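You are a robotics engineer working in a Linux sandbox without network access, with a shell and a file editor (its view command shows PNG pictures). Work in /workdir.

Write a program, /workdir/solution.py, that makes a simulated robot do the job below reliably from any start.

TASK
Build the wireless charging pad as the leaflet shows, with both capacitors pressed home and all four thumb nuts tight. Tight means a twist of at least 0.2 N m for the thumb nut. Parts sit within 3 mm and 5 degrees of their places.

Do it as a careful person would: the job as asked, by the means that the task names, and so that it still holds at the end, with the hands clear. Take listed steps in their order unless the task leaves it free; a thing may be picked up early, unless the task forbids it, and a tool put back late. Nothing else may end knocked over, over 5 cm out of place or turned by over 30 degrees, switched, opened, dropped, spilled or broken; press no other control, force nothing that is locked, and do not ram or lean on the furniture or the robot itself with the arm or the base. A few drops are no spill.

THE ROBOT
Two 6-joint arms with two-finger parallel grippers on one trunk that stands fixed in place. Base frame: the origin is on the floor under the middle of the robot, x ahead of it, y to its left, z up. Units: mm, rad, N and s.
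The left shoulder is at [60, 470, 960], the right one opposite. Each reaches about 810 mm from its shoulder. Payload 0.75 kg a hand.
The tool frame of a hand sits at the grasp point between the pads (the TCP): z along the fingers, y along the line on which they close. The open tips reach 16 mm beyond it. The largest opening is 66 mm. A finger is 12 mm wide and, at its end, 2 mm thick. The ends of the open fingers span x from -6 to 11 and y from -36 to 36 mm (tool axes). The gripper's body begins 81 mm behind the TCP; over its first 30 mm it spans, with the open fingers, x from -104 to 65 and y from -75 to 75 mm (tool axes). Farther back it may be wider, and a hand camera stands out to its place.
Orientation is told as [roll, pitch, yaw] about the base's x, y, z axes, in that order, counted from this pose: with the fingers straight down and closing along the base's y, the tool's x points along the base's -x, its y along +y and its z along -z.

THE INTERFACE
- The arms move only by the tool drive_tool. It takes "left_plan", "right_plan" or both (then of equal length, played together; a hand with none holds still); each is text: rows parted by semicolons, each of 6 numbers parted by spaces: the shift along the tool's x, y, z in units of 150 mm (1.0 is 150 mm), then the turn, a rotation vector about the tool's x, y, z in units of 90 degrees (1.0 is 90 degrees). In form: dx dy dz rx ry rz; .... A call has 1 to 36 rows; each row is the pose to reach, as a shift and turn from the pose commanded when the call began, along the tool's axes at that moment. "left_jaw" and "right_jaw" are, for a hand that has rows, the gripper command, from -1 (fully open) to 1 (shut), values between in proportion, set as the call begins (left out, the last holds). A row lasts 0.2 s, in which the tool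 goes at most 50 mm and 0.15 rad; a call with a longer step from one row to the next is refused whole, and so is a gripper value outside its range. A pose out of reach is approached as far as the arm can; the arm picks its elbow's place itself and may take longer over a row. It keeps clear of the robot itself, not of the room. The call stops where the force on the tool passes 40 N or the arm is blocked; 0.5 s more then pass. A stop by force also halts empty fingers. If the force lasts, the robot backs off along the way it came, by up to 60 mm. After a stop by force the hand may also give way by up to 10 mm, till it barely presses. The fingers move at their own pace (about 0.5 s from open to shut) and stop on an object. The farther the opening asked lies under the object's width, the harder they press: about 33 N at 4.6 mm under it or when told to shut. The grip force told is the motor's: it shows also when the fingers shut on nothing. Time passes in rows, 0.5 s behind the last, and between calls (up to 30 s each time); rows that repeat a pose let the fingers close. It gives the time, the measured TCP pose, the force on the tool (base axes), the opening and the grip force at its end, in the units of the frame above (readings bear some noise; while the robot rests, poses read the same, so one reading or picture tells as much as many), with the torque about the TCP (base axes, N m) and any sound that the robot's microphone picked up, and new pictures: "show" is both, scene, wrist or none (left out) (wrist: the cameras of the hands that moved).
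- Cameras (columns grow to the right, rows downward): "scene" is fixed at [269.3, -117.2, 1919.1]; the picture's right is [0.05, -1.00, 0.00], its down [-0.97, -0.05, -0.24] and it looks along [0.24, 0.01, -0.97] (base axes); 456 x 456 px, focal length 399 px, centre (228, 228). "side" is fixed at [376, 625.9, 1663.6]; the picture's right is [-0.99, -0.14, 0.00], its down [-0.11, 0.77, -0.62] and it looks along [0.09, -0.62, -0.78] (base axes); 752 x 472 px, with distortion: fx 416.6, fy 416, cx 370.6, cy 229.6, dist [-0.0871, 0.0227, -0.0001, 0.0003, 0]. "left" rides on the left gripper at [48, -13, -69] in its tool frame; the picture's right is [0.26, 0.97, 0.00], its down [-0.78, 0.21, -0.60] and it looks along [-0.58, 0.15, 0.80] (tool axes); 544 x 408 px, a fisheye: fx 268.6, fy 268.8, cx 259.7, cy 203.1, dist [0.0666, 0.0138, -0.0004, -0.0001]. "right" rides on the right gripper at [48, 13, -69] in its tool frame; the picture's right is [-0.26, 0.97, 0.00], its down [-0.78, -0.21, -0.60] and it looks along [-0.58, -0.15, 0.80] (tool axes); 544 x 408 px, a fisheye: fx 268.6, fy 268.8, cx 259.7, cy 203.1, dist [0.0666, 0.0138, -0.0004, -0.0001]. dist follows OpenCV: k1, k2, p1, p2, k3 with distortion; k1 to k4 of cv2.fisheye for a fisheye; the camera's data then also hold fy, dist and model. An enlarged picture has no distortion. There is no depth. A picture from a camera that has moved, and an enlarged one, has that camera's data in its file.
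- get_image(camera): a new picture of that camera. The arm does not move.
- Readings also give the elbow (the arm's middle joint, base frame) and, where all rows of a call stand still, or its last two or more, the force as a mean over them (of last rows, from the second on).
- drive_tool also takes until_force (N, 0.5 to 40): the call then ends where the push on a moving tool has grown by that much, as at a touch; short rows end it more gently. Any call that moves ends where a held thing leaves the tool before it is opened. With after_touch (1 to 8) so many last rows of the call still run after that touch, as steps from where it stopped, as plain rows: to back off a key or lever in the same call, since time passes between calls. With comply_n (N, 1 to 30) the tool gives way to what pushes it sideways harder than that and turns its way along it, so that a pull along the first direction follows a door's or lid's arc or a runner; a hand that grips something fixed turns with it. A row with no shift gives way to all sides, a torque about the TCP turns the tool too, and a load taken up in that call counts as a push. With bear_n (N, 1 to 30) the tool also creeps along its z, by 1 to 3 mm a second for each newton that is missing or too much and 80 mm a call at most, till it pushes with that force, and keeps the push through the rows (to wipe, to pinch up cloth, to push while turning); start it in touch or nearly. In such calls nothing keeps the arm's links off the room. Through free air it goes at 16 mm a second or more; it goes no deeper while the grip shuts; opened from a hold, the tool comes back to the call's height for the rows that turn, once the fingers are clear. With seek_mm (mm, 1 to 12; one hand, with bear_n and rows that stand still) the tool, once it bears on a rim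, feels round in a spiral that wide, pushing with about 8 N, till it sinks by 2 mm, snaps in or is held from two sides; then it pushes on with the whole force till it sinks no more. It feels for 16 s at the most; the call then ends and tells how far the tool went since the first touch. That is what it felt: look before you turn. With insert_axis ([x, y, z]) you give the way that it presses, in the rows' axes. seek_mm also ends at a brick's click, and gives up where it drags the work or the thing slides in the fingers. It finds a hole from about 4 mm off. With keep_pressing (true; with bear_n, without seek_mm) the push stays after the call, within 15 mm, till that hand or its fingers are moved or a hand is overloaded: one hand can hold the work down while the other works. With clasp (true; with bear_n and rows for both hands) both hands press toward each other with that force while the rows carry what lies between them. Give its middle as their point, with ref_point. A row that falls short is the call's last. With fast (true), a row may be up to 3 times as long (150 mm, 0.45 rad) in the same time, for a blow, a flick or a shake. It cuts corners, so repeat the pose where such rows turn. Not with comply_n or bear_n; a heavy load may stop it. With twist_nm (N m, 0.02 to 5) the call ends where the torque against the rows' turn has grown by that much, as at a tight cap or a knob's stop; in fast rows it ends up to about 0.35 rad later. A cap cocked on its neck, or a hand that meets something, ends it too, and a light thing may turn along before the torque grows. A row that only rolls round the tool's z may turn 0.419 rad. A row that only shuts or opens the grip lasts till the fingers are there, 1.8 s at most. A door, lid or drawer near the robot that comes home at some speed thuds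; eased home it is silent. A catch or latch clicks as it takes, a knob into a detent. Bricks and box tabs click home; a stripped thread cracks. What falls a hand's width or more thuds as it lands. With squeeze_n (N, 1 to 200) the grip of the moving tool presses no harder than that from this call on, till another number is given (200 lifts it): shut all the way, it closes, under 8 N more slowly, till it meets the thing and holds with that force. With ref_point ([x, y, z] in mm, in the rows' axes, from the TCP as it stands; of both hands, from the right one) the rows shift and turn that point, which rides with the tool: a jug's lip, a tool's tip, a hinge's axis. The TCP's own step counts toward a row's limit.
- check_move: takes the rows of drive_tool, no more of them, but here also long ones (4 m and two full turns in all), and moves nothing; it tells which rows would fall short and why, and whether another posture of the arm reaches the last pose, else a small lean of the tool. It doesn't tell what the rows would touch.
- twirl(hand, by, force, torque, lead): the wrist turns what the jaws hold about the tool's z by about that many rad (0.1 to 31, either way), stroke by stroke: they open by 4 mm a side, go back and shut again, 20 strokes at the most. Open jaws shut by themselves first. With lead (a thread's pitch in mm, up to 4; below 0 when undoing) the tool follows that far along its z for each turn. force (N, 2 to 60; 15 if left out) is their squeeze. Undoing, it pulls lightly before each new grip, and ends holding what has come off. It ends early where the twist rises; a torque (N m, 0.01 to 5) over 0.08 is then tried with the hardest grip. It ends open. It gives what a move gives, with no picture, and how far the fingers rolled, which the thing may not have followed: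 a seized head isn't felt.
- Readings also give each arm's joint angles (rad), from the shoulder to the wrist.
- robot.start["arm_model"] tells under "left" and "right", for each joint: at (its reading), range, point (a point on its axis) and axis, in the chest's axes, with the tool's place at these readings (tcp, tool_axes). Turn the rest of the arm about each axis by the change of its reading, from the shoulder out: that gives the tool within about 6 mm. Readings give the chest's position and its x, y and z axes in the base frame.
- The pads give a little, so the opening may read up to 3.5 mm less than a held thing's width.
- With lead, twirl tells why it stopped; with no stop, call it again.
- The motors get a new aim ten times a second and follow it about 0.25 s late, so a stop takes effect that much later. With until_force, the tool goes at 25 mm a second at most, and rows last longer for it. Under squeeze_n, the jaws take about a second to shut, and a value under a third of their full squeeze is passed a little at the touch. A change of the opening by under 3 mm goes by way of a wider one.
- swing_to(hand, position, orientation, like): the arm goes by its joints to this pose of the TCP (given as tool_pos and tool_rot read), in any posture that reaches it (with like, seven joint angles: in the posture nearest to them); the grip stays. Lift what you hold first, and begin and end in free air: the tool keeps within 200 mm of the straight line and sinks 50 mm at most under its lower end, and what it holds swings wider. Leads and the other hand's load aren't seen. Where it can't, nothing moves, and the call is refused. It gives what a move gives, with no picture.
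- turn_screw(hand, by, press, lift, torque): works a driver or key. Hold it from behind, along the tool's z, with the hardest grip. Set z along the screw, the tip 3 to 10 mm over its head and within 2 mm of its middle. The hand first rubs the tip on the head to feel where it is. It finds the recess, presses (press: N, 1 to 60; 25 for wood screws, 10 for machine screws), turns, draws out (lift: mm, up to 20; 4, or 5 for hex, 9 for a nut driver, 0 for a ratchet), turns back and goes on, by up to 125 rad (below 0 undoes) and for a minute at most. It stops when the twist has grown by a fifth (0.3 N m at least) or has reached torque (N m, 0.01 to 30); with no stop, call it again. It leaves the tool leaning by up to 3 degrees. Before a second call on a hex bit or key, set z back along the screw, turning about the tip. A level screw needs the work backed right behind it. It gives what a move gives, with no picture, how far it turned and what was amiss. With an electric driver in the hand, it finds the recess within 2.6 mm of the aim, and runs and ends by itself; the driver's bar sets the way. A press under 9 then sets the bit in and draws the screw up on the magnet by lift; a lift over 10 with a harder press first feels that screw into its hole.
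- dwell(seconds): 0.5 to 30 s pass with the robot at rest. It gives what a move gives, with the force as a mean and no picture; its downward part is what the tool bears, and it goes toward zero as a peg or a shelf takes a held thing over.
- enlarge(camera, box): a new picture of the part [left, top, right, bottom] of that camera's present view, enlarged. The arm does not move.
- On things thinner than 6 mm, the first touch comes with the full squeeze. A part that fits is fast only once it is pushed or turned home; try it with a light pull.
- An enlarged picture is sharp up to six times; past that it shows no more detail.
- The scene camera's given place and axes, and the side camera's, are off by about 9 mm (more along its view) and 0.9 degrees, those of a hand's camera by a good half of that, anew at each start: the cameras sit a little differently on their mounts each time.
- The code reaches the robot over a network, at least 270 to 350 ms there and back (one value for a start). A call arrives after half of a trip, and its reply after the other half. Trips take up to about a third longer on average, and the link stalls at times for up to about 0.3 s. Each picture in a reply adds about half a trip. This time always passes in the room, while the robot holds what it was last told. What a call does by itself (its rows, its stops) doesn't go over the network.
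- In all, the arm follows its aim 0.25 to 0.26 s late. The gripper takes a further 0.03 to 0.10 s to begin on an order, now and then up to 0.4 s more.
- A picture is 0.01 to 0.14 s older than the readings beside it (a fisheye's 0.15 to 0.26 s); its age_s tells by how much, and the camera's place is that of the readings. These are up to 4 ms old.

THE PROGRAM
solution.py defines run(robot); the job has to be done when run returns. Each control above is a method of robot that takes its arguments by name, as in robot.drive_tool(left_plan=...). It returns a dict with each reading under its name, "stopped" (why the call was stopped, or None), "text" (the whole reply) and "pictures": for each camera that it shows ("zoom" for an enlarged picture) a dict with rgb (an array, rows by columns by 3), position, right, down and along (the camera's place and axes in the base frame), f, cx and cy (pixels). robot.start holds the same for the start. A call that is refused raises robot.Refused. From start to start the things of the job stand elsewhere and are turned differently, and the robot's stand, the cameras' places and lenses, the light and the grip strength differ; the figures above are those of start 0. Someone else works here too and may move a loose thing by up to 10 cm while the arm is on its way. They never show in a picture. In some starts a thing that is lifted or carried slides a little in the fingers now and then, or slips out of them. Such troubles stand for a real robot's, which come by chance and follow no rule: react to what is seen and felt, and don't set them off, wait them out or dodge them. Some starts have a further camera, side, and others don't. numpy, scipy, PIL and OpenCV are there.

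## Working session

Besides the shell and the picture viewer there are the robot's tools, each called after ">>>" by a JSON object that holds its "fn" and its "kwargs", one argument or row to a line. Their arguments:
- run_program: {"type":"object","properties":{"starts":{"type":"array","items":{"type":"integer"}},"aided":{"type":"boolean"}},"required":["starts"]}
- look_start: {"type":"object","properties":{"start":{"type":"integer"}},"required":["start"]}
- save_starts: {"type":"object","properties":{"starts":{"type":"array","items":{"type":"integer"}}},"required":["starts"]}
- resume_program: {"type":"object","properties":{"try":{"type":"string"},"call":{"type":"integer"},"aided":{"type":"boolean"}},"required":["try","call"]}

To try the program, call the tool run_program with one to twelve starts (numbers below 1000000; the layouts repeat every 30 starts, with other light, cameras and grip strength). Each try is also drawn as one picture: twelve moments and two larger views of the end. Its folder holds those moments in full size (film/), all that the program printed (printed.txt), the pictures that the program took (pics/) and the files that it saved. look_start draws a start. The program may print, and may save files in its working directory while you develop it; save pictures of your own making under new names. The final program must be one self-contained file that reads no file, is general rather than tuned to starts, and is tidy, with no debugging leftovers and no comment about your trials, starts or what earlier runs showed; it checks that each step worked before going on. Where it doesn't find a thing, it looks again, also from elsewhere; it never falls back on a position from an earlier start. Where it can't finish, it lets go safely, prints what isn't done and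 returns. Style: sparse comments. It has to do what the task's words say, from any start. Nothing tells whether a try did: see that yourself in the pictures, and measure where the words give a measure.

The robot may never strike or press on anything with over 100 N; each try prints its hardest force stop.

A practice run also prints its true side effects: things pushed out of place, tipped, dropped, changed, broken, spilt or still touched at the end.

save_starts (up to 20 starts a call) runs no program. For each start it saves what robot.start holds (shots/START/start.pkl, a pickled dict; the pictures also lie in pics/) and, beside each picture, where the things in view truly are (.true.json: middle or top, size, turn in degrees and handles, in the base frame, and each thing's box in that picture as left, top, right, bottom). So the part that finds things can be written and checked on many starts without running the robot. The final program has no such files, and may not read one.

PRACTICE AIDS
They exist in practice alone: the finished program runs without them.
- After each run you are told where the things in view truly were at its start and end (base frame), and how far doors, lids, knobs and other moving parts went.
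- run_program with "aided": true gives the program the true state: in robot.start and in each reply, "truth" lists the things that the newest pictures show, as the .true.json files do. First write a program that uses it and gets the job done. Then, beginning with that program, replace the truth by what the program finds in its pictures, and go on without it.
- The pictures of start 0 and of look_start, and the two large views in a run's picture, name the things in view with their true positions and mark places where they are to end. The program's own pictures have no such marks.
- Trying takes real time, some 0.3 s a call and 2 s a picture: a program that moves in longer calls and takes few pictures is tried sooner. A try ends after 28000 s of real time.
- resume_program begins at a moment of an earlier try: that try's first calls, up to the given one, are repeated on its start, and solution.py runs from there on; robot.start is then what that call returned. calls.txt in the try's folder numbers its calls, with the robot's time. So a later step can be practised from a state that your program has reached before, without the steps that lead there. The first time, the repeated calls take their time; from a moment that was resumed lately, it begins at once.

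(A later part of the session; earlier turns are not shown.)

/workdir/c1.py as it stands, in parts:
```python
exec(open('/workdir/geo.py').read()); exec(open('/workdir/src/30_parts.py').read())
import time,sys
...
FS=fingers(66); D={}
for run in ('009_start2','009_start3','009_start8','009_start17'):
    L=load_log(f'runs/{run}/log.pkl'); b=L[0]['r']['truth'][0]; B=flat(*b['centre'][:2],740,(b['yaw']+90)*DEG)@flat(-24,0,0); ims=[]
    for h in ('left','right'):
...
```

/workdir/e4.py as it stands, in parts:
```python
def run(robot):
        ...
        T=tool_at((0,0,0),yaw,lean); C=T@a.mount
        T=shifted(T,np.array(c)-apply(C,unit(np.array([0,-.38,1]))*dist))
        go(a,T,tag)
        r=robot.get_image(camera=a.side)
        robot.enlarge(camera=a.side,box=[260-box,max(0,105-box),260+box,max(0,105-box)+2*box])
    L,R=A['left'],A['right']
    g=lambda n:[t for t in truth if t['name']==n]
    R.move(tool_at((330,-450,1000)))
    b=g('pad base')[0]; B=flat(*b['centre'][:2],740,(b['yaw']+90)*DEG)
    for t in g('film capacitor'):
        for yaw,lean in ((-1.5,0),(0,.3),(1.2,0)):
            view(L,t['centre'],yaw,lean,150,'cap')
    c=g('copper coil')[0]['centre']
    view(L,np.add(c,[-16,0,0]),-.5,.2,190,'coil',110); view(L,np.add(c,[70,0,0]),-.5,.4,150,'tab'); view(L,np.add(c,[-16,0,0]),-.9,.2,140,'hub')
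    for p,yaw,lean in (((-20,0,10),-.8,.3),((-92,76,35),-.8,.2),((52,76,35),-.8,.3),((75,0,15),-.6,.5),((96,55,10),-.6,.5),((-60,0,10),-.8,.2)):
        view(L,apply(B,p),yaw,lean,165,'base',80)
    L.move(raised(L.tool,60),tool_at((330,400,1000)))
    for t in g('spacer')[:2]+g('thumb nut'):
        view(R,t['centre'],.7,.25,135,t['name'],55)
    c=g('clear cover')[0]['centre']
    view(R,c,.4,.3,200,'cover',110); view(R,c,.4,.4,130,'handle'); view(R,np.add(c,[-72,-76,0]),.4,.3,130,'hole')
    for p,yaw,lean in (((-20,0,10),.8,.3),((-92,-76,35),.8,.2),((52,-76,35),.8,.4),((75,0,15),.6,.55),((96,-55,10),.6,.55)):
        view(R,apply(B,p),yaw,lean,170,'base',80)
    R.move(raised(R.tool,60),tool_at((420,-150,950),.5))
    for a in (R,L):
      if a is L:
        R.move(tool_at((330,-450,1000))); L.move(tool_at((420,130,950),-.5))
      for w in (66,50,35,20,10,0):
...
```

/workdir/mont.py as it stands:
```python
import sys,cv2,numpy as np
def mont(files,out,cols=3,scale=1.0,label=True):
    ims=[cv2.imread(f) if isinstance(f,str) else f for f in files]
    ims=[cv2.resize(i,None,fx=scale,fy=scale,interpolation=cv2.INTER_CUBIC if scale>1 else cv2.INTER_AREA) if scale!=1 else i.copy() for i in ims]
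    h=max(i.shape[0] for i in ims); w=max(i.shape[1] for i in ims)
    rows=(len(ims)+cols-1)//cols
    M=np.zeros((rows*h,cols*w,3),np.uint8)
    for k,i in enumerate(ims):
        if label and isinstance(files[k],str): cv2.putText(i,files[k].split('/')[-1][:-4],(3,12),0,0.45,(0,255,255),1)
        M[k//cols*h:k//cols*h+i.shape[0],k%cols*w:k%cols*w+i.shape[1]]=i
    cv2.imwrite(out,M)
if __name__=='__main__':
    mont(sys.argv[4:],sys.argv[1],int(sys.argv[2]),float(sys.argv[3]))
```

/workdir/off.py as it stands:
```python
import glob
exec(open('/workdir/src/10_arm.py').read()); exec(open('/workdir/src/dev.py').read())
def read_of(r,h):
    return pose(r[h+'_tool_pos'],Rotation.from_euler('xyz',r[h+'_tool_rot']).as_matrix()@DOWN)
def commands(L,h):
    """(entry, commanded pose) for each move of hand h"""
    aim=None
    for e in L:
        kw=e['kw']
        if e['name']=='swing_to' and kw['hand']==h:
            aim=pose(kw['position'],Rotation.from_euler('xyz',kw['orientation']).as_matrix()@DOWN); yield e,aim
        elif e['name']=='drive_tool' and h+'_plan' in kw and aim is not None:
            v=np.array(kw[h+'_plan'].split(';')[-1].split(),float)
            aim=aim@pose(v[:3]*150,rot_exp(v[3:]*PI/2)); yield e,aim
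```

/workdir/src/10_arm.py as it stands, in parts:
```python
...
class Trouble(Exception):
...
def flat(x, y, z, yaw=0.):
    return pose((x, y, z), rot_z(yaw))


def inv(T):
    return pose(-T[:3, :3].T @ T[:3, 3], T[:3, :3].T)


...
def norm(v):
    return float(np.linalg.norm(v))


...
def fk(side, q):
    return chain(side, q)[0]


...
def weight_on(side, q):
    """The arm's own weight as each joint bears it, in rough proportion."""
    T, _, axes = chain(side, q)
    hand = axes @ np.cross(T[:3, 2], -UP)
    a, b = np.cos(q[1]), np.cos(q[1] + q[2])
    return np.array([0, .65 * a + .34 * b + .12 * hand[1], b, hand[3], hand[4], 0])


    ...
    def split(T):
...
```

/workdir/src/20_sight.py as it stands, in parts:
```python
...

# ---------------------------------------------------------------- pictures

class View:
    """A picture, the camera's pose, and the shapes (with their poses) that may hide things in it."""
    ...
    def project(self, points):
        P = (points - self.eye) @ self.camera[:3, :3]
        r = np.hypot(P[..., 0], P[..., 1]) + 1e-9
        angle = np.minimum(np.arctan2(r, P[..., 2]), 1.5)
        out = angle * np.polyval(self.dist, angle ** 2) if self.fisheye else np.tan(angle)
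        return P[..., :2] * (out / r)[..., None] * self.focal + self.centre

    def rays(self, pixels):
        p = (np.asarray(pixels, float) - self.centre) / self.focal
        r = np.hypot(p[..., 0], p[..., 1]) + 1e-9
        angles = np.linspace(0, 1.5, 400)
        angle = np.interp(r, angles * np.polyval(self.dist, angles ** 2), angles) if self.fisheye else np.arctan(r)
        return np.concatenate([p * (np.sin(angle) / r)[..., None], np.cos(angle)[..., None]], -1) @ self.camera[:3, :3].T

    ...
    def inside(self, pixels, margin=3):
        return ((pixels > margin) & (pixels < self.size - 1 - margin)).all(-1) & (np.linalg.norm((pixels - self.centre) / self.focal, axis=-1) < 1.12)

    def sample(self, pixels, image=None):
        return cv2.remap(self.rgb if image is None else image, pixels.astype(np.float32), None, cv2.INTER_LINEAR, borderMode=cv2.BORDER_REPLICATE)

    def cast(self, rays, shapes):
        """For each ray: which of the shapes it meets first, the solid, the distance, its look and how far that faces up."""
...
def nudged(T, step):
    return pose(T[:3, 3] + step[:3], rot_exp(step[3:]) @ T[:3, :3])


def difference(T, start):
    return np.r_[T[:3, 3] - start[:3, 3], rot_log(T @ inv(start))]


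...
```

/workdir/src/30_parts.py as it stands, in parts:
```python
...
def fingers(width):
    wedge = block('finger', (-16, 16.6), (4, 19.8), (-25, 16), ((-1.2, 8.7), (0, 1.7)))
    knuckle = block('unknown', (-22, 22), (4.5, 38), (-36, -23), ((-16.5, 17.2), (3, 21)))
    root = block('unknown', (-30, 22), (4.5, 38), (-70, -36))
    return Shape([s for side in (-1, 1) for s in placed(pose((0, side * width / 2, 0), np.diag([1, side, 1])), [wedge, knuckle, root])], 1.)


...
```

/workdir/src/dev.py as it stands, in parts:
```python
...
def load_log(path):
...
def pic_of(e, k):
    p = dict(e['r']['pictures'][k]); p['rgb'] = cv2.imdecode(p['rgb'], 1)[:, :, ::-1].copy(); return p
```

View /workdir/v/a.png

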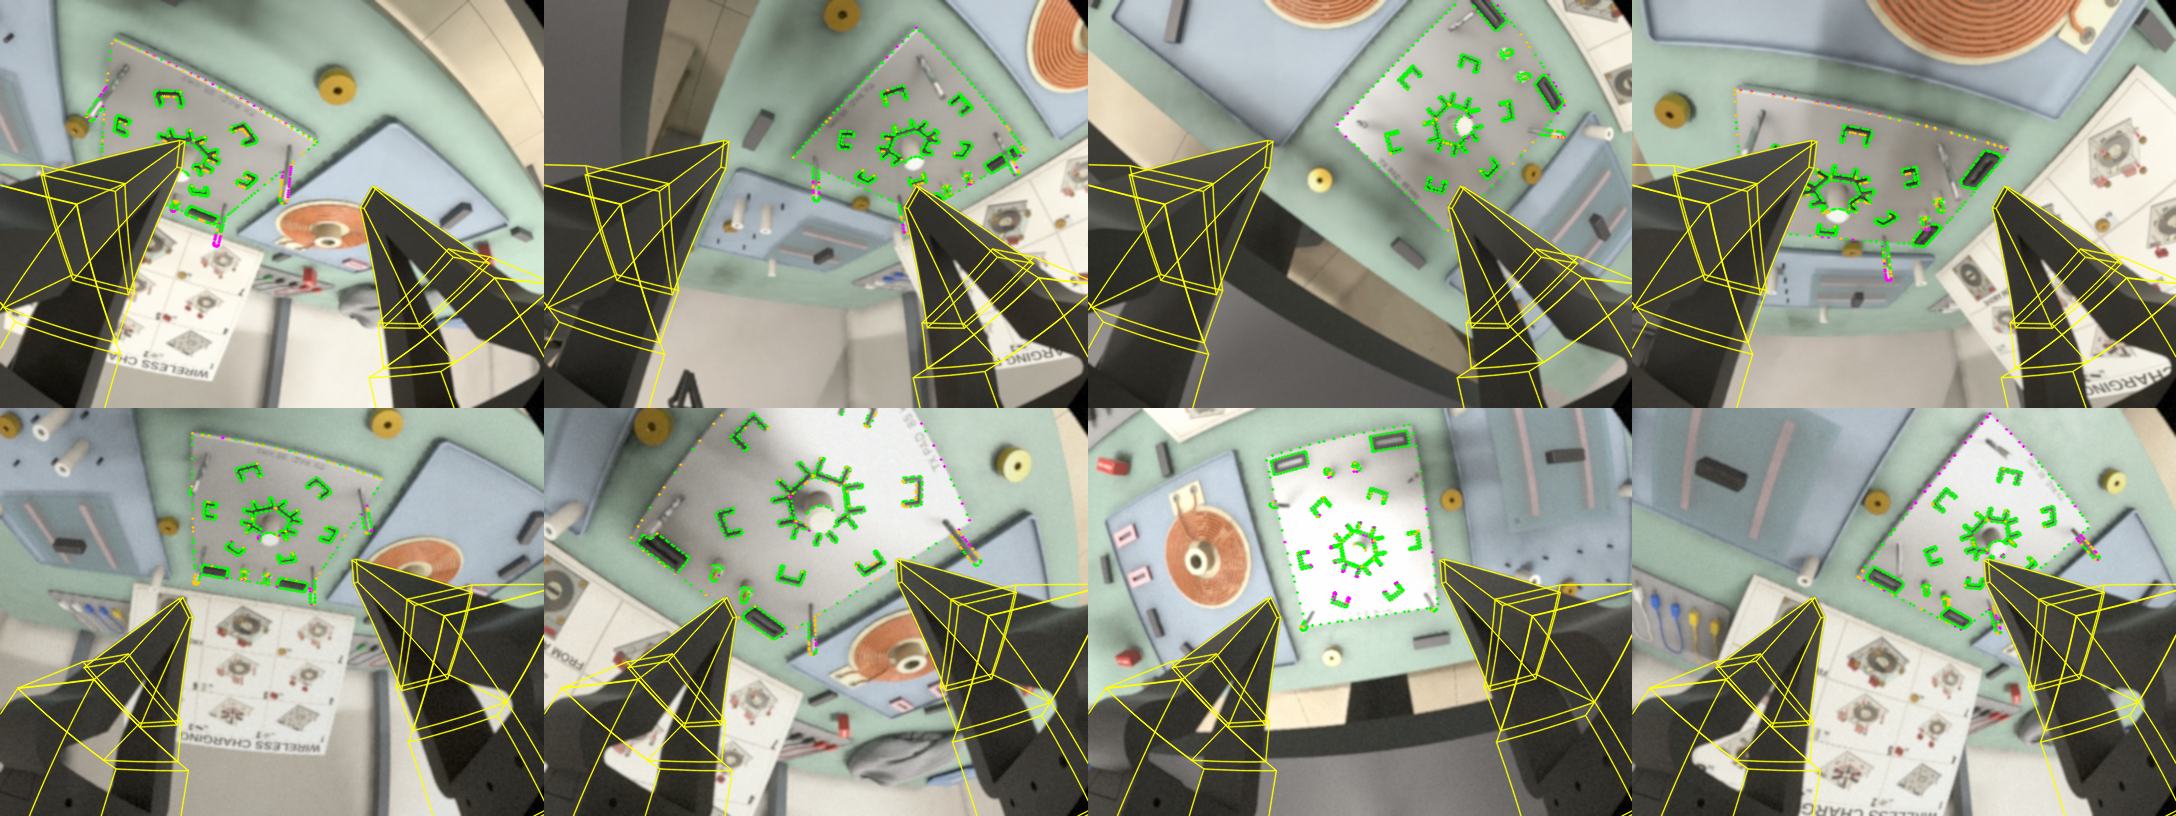

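```bash
cd /workdir; cat > c2.py <<'EOF'
exec(open('/workdir/geo.py').read())
D=pickle.load(open('v/cal.pkl','rb'))
def fit(d,h,mode,use=None,verbose=False):
    M0=inv(d['F'])@d['M']; rec=d['rec']
    def model(x,r,prev):
        q=r['q']; b=x[:6].copy()
        if 'flex' in mode: b+=x[6:12]*weight_on(h,q)
        if 'back' in mode: b+=x[21:27]*np.sign(q-prev)
        if 'gain' in mode: b+=x[27:33]*(q-qm)
        return fk(h,q+b)@nudged(M0,x[12:18]),d['B']@flat(x[18],x[19],0,x[20])
    qm=np.mean([r['q'] for r in rec],0)
    sig=np.r_[np.full(6,.04),np.full(6,.02),[1,1,1] if 'mt' not in mode else [5,5,5],[.01]*3,[1,1,.02],np.full(6,.01),np.full(6,.02)]
    def errs(x):
        E=[]
        for k,r in enumerate(rec):
            C,B=model(x,r,rec[k-1]['q']); E.append(difference(r['C']@inv(C)@B,r['T']))
        return np.array(E)
    Ws=[np.linalg.cholesky(np.linalg.inv(np.linalg.inv(r['W'])+np.diag([.3,.3,.3,.002,.002,.002])**2)).T for r in rec]
    use=range(len(rec)) if use is None else use
    def res(x):
        E=errs(x); return np.r_[np.concatenate([Ws[k]@E[k] for k in use]),x/sig]
    s=least_squares(res,np.zeros(33),x_scale=sig); return s.x,errs(s.x)
if __name__=='__main__':
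  for mode in ('','flex','flex mt','flex back','flex gain','flex mt back gain'):
    print('==',mode)
    for (run,h),d in D.items():
        x,E=fit(d,h,mode)
        print(run[-3:],h[0],'rms',E.std(0)*[1,1,1,57,57,57],'off',x[:6]*57,*(['flex',x[7:11]*57] if 'flex' in mode else []),*(['mt',x[12:15]] if 'mt' in mode else []),*(['back',x[21:27]*57] if 'back' in mode else []),*(['gain',x[27:33]*57] if 'gain' in mode else []))
  print(np.mean([np.diag(np.linalg.inv(r['W']))**.5 for r in d['rec']],0)*[1,1,1,57,57,57])
EOF
export OMP_NUM_THREADS=1; time python3 c2.py
```

```text
== 
rt2 l rms [0.33 0.44 0.46 0.12 0.17 0.1 ] off [ 1.72  0.12  0.06 -3.09  3.    3.13]
rt2 r rms [0.33 0.43 0.49 0.14 0.24 0.1 ] off [ 0.12  0.21 -0.62  2.17 -2.76 -2.72]
rt3 l rms [0.29 0.32 0.51 0.1  0.17 0.11] off [-1.22  0.53 -0.03  4.96  1.73  1.49]
rt3 r rms [0.33 0.4  0.33 0.13 0.18 0.12] off [ 0.9   0.21  0.05 -0.99 -2.7  -0.38]
rt8 l rms [0.21 0.45 0.31 0.16 0.13 0.04] off [ 0.33  0.05 -0.04 -1.84 -1.49  0.62]
rt8 r rms [0.3  0.37 0.36 0.1  0.1  0.09] off [ 0.71  0.36 -0.31 -2.56  0.82 -1.52]
t17 l rms [0.33 0.26 0.36 0.07 0.12 0.09] off [-1.77  0.24  0.16  4.26 -1.73  1.33]
t17 r rms [0.21 0.34 0.42 0.11 0.08 0.05] off [ 0.82  0.1   0.06 -2.65  0.19 -0.39]
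== flex
rt2 l rms [0.34 0.41 0.41 0.12 0.17 0.1 ] off [ 1.72  0.36  0.   -3.09  3.08  3.12] flex [-0.19 -0.09  0.08 -0.09]
rt2 r rms [0.36 0.45 0.56 0.13 0.24 0.1 ] off [ 0.12 -0.21 -0.35  2.18 -2.8  -2.77] flex [ 0.33 -0.01 -0.02 -0.17]
rt3 l rms [0.26 0.33 0.4  0.11 0.16 0.09] off [-1.2   1.07 -0.29  4.95  1.85  1.47] flex [-0.43 -0.07  0.05 -0.01]
rt3 r rms [0.33 0.33 0.34 0.12 0.17 0.11] off [ 0.95 -0.05  0.73 -1.08 -2.71 -0.45] flex [ 0.29 -0.59  0.04 -0.4 ]
rt8 l rms [0.23 0.43 0.31 0.17 0.12 0.04] off [ 0.33  0.03 -0.22 -1.83 -1.55  0.61] flex [-0.08  0.28  0.16  0.18]
rt8 r rms [0.3  0.37 0.32 0.1  0.11 0.08] off [ 0.71  0.45 -0.12 -2.56  0.85 -1.54] flex [-0.04 -0.31 -0.   -0.04]
t17 l rms [0.31 0.26 0.31 0.08 0.13 0.06] off [-1.76  0.18  0.33  4.25 -1.65  1.35] flex [ 0.06 -0.26  0.24  0.07]
t17 r rms [0.2  0.34 0.32 0.12 0.08 0.05] off [ 0.81  0.43  0.31 -2.65  0.28 -0.39] flex [-0.15 -0.57 -0.02  0.02]
== flex mt
rt2 l rms [0.34 0.41 0.41 0.12 0.18 0.1 ] off [ 1.72  0.42 -0.03 -3.09  3.08  2.94] flex [-0.21 -0.09  0.05 -0.11] mt [-0.32  1.   -1.48]
rt2 r rms [0.36 0.45 0.55 0.13 0.25 0.1 ] off [ 0.12 -0.12 -0.41  2.18 -2.78 -2.57] flex [ 0.29 -0.   -0.05 -0.21] mt [ 0.99 -0.74 -1.88]
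rt3 l rms [0.27 0.33 0.39 0.11 0.17 0.09] off [-1.2   1.14 -0.31  4.94  1.87  1.53] flex [-0.45 -0.08  0.   -0.05] mt [ 0.29 -0.48 -1.52]
rt3 r rms [0.32 0.34 0.34 0.12 0.17 0.11] off [ 0.95 -0.01  0.7  -1.07 -2.71 -0.56] flex [ 0.28 -0.57  0.02 -0.42] mt [ 0.5   0.61 -0.85]
rt8 l rms [0.23 0.42 0.31 0.17 0.12 0.04] off [ 0.33  0.13 -0.29 -1.83 -1.53  0.45] flex [-0.12  0.28  0.12  0.15] mt [-0.2   0.99 -1.45]
rt8 r rms [0.3  0.37 0.32 0.1  0.11 0.08] off [ 0.71  0.44 -0.11 -2.56  0.85 -1.65] flex [-0.03 -0.31  0.   -0.04] mt [-0.05  0.52  0.33]
t17 l rms [0.31 0.26 0.31 0.08 0.13 0.06] off [-1.76  0.18  0.33  4.25 -1.65  1.35] flex [ 0.06 -0.26  0.24  0.07] mt [ 0.13 -0.04 -0.01]
t17 r rms [0.2  0.34 0.31 0.12 0.08 0.05] off [ 0.81  0.42  0.31 -2.65  0.28 -0.45] flex [-0.15 -0.57 -0.01  0.02] mt [0.42 0.4  0.2 ]
== flex back
rt2 l rms [0.31 0.42 0.36 0.11 0.16 0.1 ] off [ 1.71  0.13  0.24 -3.09  3.06  3.04] flex [ 0.05 -0.28  0.17 -0.02] back [-0.01 -0.03 -0.01  0.01  0.04 -0.02]
rt2 r rms [0.37 0.41 0.56 0.12 0.25 0.11] off [ 0.1  -0.28 -0.35  2.2  -2.78 -2.79] flex [ 0.39 -0.05  0.04 -0.01] back [ 0.02  0.    0.01  0.01  0.03 -0.02]
rt3 l rms [0.26 0.33 0.39 0.11 0.17 0.09] off [-1.2   1.04 -0.29  4.95  1.85  1.47] flex [-0.41 -0.03  0.08 -0.03] back [ 0.01 -0.   -0.    0.01 -0.01  0.02]
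rt3 r rms [0.32 0.34 0.35 0.13 0.17 0.11] off [ 0.95 -0.12  0.79 -1.08 -2.7  -0.45] flex [ 0.36 -0.63  0.07 -0.37] back [ 0.    0.01  0.02  0.    0.02 -0.  ]
rt8 l rms [0.25 0.4  0.29 0.16 0.11 0.05] off [ 0.33 -0.07 -0.03 -1.83 -1.55  0.59] flex [-0.02  0.14  0.14  0.21] back [-0.01  0.    0.01 -0.03  0.04 -0.  ]
rt8 r rms [0.3  0.37 0.3  0.1  0.1  0.08] off [ 0.71  0.44 -0.22 -2.55  0.84 -1.51] flex [ 0.01 -0.22  0.   -0.01] back [-0.01 -0.01  0.   -0.01  0.01 -0.02]
t17 l rms [0.3  0.22 0.31 0.08 0.12 0.06] off [-1.76  0.2   0.35  4.25 -1.65  1.37] flex [ 0.03 -0.29  0.18  0.11] back [-0.01  0.01  0.01 -0.03  0.02 -0.03]
t17 r rms [0.2  0.34 0.31 0.12 0.08 0.05] off [ 0.82  0.43  0.35 -2.66  0.27 -0.38] flex [-0.15 -0.62 -0.03  0.03] back [-0.    0.    0.   -0.01  0.01 -0.  ]
== flex gain
rt2 l rms [0.33 0.36 0.41 0.13 0.17 0.09] off [ 1.71 -0.58 -0.26 -3.08  3.2   3.12] flex [ 1.26 -0.15  0.25  0.12] gain [ 0.   -0.31  0.43  0.12  0.42 -0.02]
rt2 r rms [0.34 0.39 0.53 0.13 0.22 0.1 ] off [ 0.13 -0.29  2.1   2.2  -2.92 -2.68] flex [-0.3  -1.79  0.08  0.37] gain [ 0.28  0.19 -0.37 -0.13  0.25  0.04]
rt3 l rms [0.26 0.3  0.37 0.11 0.15 0.08] off [-1.2   0.74 -1.75  4.92  1.95  1.54] flex [ 0.37  1.   -0.33  0.32] gain [-0.09  0.1   0.64 -0.3   0.46  0.01]
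rt3 r rms [0.27 0.31 0.36 0.14 0.19 0.11] off [ 0.98 -0.29  1.18 -0.99 -2.6  -0.41] flex [-0.02 -0.6  -0.45 -0.29] gain [ 0.39  0.39 -0.02 -0.49 -0.02  0.  ]
rt8 l rms [0.22 0.39 0.3  0.16 0.12 0.05] off [ 0.35 -0.21  0.75 -1.86 -1.61  0.65] flex [-0.14 -0.41  0.1   0.57] gain [ 0.17  0.04 -0.13 -0.19  0.18  0.01]
rt8 r rms [0.29 0.36 0.3  0.1  0.11 0.08] off [ 0.71 -0.01  0.05 -2.55  0.9  -1.55] flex [ 0.54 -0.52 -0.17  0.03] gain [ 0.04 -0.21  0.04 -0.19  0.08 -0.04]
t17 l rms [0.29 0.27 0.27 0.08 0.12 0.05] off [-1.77 -0.12  0.16  4.26 -1.54  1.35] flex [ 0.35 -0.08 -0.07  0.22] gain [ 0.12  0.09  0.18 -0.32  0.14  0.  ]
t17 r rms [0.21 0.34 0.29 0.12 0.09 0.05] off [ 0.82  0.86 -0.81 -2.68  0.32 -0.33] flex [-0.46  0.31 -0.24  0.21] gain [-0.07  0.35  0.35 -0.24  0.16 -0.1 ]
== flex mt back gain
rt2 l rms [0.3  0.37 0.38 0.12 0.17 0.09] off [ 1.71 -0.31 -0.41 -3.08  3.2   2.88] flex [ 1.01 -0.04  0.21  0.08] mt [-0.37  0.92 -1.68] back [-0.01 -0.02 -0.    0.01  0.04 -0.02] gain [-0.05 -0.18  0.43  0.1   0.36 -0.01]
rt2 r rms [0.32 0.36 0.55 0.13 0.22 0.11] off [ 0.11 -0.4   2.05  2.25 -2.93 -2.55] flex [-0.25 -1.67 -0.04  0.49] mt [ 1.52 -0.4   0.26] back [ 0.01  0.02  0.03  0.    0.03 -0.02] gain [ 0.31  0.01 -0.51 -0.21  0.15  0.08]
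rt3 l rms [0.25 0.31 0.35 0.11 0.16 0.07] off [-1.19  0.78 -2.02  4.93  1.96  1.61] flex [ 0.5   1.16 -0.25  0.26] mt [ 0.28 -0.35 -2.32] back [ 0.01 -0.01 -0.02  0.01 -0.02  0.03] gain [-0.15  0.05  0.72 -0.19  0.51  0.  ]
rt3 r rms [0.27 0.28 0.4  0.15 0.2  0.11] off [ 0.99 -0.42  1.35 -0.98 -2.59 -0.54] flex [-0.   -0.69 -0.52 -0.24] mt [0.65 0.71 1.29] back [-0.01  0.01  0.01 -0.    0.   -0.01] gain [ 0.49  0.37 -0.06 -0.58 -0.04  0.01]
rt8 l rms [0.25 0.36 0.3  0.16 0.12 0.05] off [ 0.35 -0.11  0.81 -1.86 -1.61  0.49] flex [-0.23 -0.49  0.12  0.62] mt [ 0.1   0.85 -0.39] back [-0.01 -0.01  0.   -0.03  0.02 -0.01] gain [ 0.18  0.15 -0.09 -0.13  0.22  0.01]
rt8 r rms [0.29 0.34 0.28 0.1  0.1  0.09] off [ 0.71 -0.19 -0.05 -2.53  0.92 -1.62] flex [ 0.7  -0.37 -0.25  0.01] mt [-0.09  0.59  0.84] back [-0.02 -0.01  0.   -0.    0.   -0.01] gain [ 0.15 -0.26  0.03 -0.27  0.03 -0.03]
t17 l rms [0.29 0.23 0.28 0.09 0.12 0.05] off [-1.77 -0.2   0.21  4.26 -1.54  1.37] flex [ 0.41 -0.1  -0.14  0.23] mt [ 0.25 -0.07  0.72] back [-0.01  0.01 -0.   -0.03  0.01 -0.05] gain [ 0.16  0.05  0.17 -0.33  0.12  0.02]
t17 r rms [0.2  0.34 0.29 0.12 0.09 0.05] off [ 0.82  0.84 -0.82 -2.67  0.33 -0.4 ] flex [-0.43  0.31 -0.24  0.17] mt [ 0.27  0.45 -0.03] back [ 0.   -0.   -0.    0.    0.01  0.01] gain [-0.08  0.37  0.37 -0.23  0.13 -0.1 ]
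[0.3  0.29 0.38 0.19 0.16 0.12]
real	0m41.148s
user	0m41.069s
sys	0m0.040s
```

```bash
cd /workdir
cat > m1.py <<'EOF'
exec(open('/workdir/c2.py').read().split("if __name__")[0]); exec(open('/workdir/src/30_parts.py').read())
FS=fingers(66)
def cal_views(run):
    L=load_log(f'runs/{run}/log.pkl'); V=[]
    for h in ('left','right'):
        d=D[run,h]; x,E=fit(d,h,''); M0=nudged(inv(d['F'])@d['M'],x[12:18])
        for e,r in zip([e for e in L[1:] if h in e['r']['pictures']],d['rec']):
            T=fk(h,r['q']+x[:6]); V.append(View(pic_of(e,h),T@M0,[(FS,T)]))
    return L,V
def ortho(V,x0,x1,y0,y1,z,res=1.):
    X,Y=np.meshgrid(np.arange(x1,x0,-res),np.arange(y1,y0,-res),indexing='ij'); P=np.dstack([X,Y,np.full(X.shape,z)])
    best=np.zeros(X.shape); out=np.zeros(X.shape+(3,))
    for v in V:
        px=v.project(P); uv=np.dstack(np.meshgrid(np.arange(0,544,4),np.arange(0,408,4))).astype(float)
        m=(v.cast(v.rays(uv).reshape(-1,3),v.others)[0]<0).reshape(uv.shape[:2]).astype(np.uint8); m=cv2.erode(m,np.ones((3,3)))
        ok=v.inside(px)&(v.sample(px/4,m)>0); d=P-v.eye; r=np.linalg.norm(d,axis=2); s=ok*(-d[...,2]/r)**4/r
        b=s>best; out[b]=v.sample(px)[b]; best=np.maximum(best,s)
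    return out
if __name__=='__main__':
    ims=[]
    for run,nx,ny in (('009_start2',500,40),('009_start8',500,-10)):
        L,V=cal_views(run); im=ortho(V,nx-280,nx+330,ny-600,ny+600,745.,.7)[:,:,::-1].astype(np.uint8).copy()
        for x in range(-250,330,50): r=int((330-x)/.7); cv2.line(im,(0,r),(im.shape[1],r),(0,255,255),1); cv2.putText(im,str(x),(2,r-2),0,.45,(0,0,255),1)
        for y in range(-550,600,50): c=int((600-y)/.7); cv2.line(im,(c,0),(c,im.shape[0]),(0,255,255),1); cv2.putText(im,str(y),(c+2,12),0,.45,(0,0,255),1)
        ims.append(im)
    mont(ims,'v/a.png',1,1)
    for s in range(30):
        t=pickle.load(open(f'shots/{s}/start.pkl','rb')); import json
        T=json.load(open(glob.glob(f'shots/{s}/pics/*scene.true.json')[0])); T=T['things'] if isinstance(T,dict) else T
        g=lambda n:[(t['centre'][:2],t['yaw']) for t in T if t['name']==n]
        print(s,g('pad base'),g('copper coil'),g('clear cover'))
EOF
export OMP_NUM_THREADS=1; time python3 m1.py
```

```text
0 [([600.0, -60.0], -90.0)] [([637.0, 164.0], -4.0)] [([641.0, -325.0], -90.0)]
1 [([497.0, 76.0], -86.0)] [([531.0, 310.0], -90.0)] [([541.0, -175.0], -90.0)]
2 [([500.0, 40.0], -90.0)] [([531.0, 260.0], -90.0)] [([541.0, -225.0], -90.0)]
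3 [([446.0, -54.0], -93.0)] [([481.0, 160.0], -90.0)] [([491.0, -325.0], -90.0)]
4 [([589.0, 78.0], -88.0)] [([631.0, 310.0], -90.0)] [([641.0, -175.0], -90.0)]
5 [([542.0, -2.0], -86.0)] [([581.0, 210.0], -90.0)] [([591.0, -275.0], -90.0)]
6 [([600.0, 40.0], -90.0)] [([631.0, 260.0], -90.0)] [([648.0, -235.0], -88.0)]
7 [([477.0, -6.0], -89.0)] [([531.0, 210.0], -90.0)] [([541.0, -275.0], -90.0)]
8 [([539.0, -17.0], -94.0)] [([531.0, 210.0], -90.0)] [([553.0, -276.0], -89.0)]
9 [([492.0, -50.0], -94.0)] [([531.0, 160.0], -90.0)] [([541.0, -325.0], -90.0)]
10 [([535.0, 86.0], -98.0)] [([581.0, 310.0], -90.0)] [([591.0, -175.0], -90.0)]
11 [([496.0, -39.0], -89.0)] [([531.0, 160.0], -90.0)] [([541.0, -325.0], -90.0)]
12 [([556.0, 105.0], -89.0)] [([581.0, 310.0], -90.0)] [([605.0, -180.0], -90.0)]
13 [([587.0, 30.0], -88.0)] [([631.0, 260.0], -90.0)] [([641.0, -225.0], -90.0)]
14 [([500.0, 90.0], -90.0)] [([531.0, 310.0], -90.0)] [([541.0, -175.0], -90.0)]
15 [([519.0, 84.0], 78.0)] [([531.0, 310.0], -90.0)] [([541.0, -175.0], -90.0)]
16 [([500.0, 90.0], -90.0)] [([531.0, 310.0], -90.0)] [([541.0, -175.0], -90.0)]
17 [([535.0, 95.0], -85.0)] [([581.0, 310.0], -90.0)] [([591.0, -175.0], -90.0)]
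18 [([507.0, 28.0], -88.0)] [([531.0, 260.0], -90.0)] [([541.0, -225.0], -90.0)]
19 [([502.0, 55.0], -90.0)] [([531.0, 260.0], -90.0)] [([541.0, -225.0], -90.0)]
20 [([497.0, 83.0], -93.0)] [([531.0, 310.0], -90.0)] [([541.0, -175.0], -90.0)]
21 [([568.0, 28.0], -85.0)] [([631.0, 260.0], -90.0)] [([641.0, -225.0], -90.0)]
22 [([551.0, 24.0], -89.0)] [([581.0, 260.0], -90.0)] [([591.0, -225.0], -90.0)]
23 [([483.0, -99.0], -85.0)] [([531.0, 110.0], -90.0)] [([541.0, -375.0], -90.0)]
24 [([505.0, -13.0], -92.0)] [([531.0, 210.0], -90.0)] [([541.0, -275.0], -90.0)]
25 [([550.0, 90.0], -90.0)] [([581.0, 310.0], -90.0)] [([591.0, -175.0], -90.0)]
26 [([599.0, 79.0], -86.0)] [([631.0, 310.0], -90.0)] [([641.0, -175.0], -90.0)]
27 [([493.0, 31.0], -90.0)] [([531.0, 260.0], -90.0)] [([533.0, -219.0], -92.0)]
28 [([600.0, 90.0], -90.0)] [([631.0, 310.0], -90.0)] [([641.0, -175.0], -90.0)]
29 [([541.0, 101.0], -85.0)] [([581.0, 310.0], -90.0)] [([603.0, -175.0], -88.0)]
real	0m24.901s
user	0m24.444s
sys	0m1.277s
```

View /workdir/v/a.png

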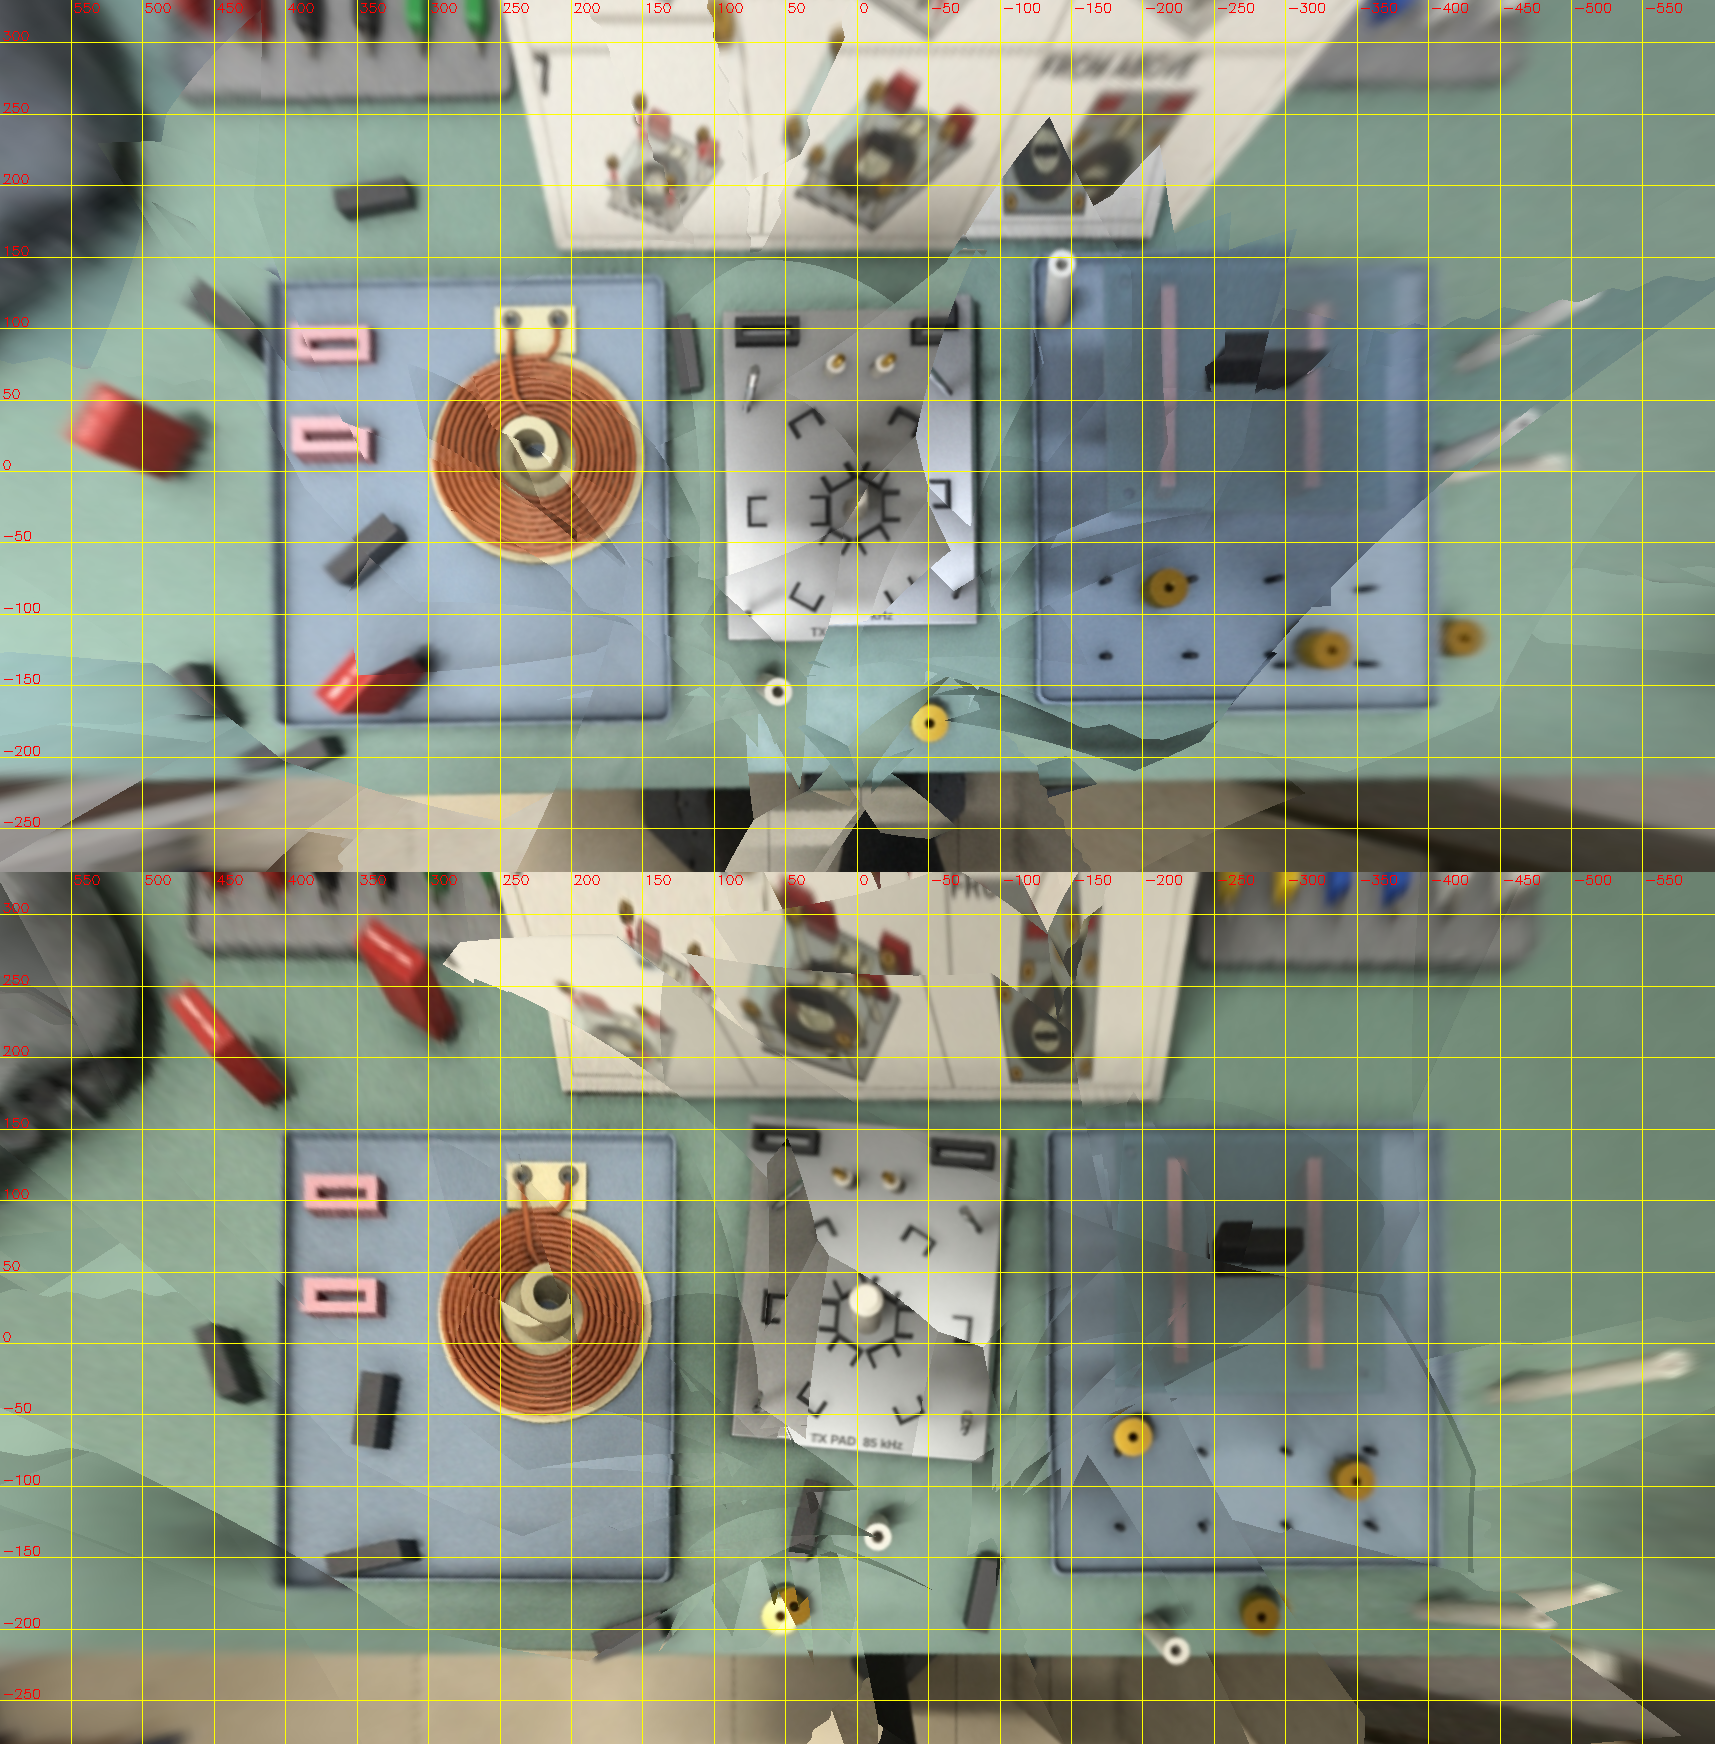

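```bash
cd /workdir; cat > t.py <<'EOF'
exec(open('/workdir/c2.py').read().split("if __name__")[0])
for (run,h),d in D.items():
    x,E=fit(d,h,''); print(run,h,x[12:15],x[15:18]*57,'base',x[18:20],x[20]*57,'mean err',E.mean(0)*[1,1,1,57,57,57])
L=load_log('runs/009_start2/log.pkl'); print(L[0]['r']['chest position'],L[0]['r']['chest axes'],L[-1]['r']['chest position'],L[-1]['r']['chest axes'])
EOF
export OMP_NUM_THREADS=1; time python3 t.py
```

```text
009_start2 left [-0.4   0.81 -1.21] [ 0.27 -0.34 -0.01] base [-2.83  2.79] 0.8838306964487385 mean err [-0.05 -0.02  0.13 -0.11  0.15 -0.03]
009_start2 right [ 0.8  -0.48 -1.48] [-0.28 -0.29  0.03] base [5.54 6.73] 0.5948609455251544 mean err [-0.15  0.01  0.21  0.23  0.23  0.03]
009_start3 left [ 0.17 -0.22 -1.02] [-0.05 -0.29  0.13] base [-3.14  4.01] 0.691274754715192 mean err [ 0.02 -0.02  0.    0.12 -0.01  0.01]
009_start3 right [ 0.57  0.67 -0.51] [ 0.1  -0.24 -0.2 ] base [3.99 5.01] 0.6609398077612693 mean err [-0.02 -0.08 -0.01 -0.16 -0.16 -0.01]
009_start8 left [-0.11  0.75 -1.55] [ 0.31 -0.33 -0.16] base [ 2.13 -1.9 ] -0.9332570476010662 mean err [-0.03 -0.05  0.   -0.11  0.06 -0.01]
009_start8 right [0.07 0.42 0.27] [ 0.11 -0.31 -0.22] base [-1.04 -1.14] -0.6810021860616502 mean err [-0.02 -0.03  0.1   0.02  0.08  0.02]
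009_start17 left [ 0.06 -0.03 -0.57] [-0.05 -0.41  0.09] base [ 1.67 -1.53] -0.8363900012205253 mean err [-0.02  0.01  0.03  0.09 -0.04  0.01]
009_start17 right [0.47 0.31 0.36] [-0.07 -0.19 -0.08] base [-1.73 -1.78] -0.4807697467215475 mean err [0.02 0.02 0.   0.03 0.02 0.01]
[0.1, 0.1, 959.8] [[1.0, 0.0, 0.0], [0.0, 1.0, 0.0], [0.0, 0.0, 1.0]] [0.1, 0.1, 959.8] [[1.0, 0.0, 0.0], [0.0, 1.0, 0.0], [0.0, 0.0, 1.0]]
real	0m5.039s
user	0m4.977s
sys	0m0.060s
```

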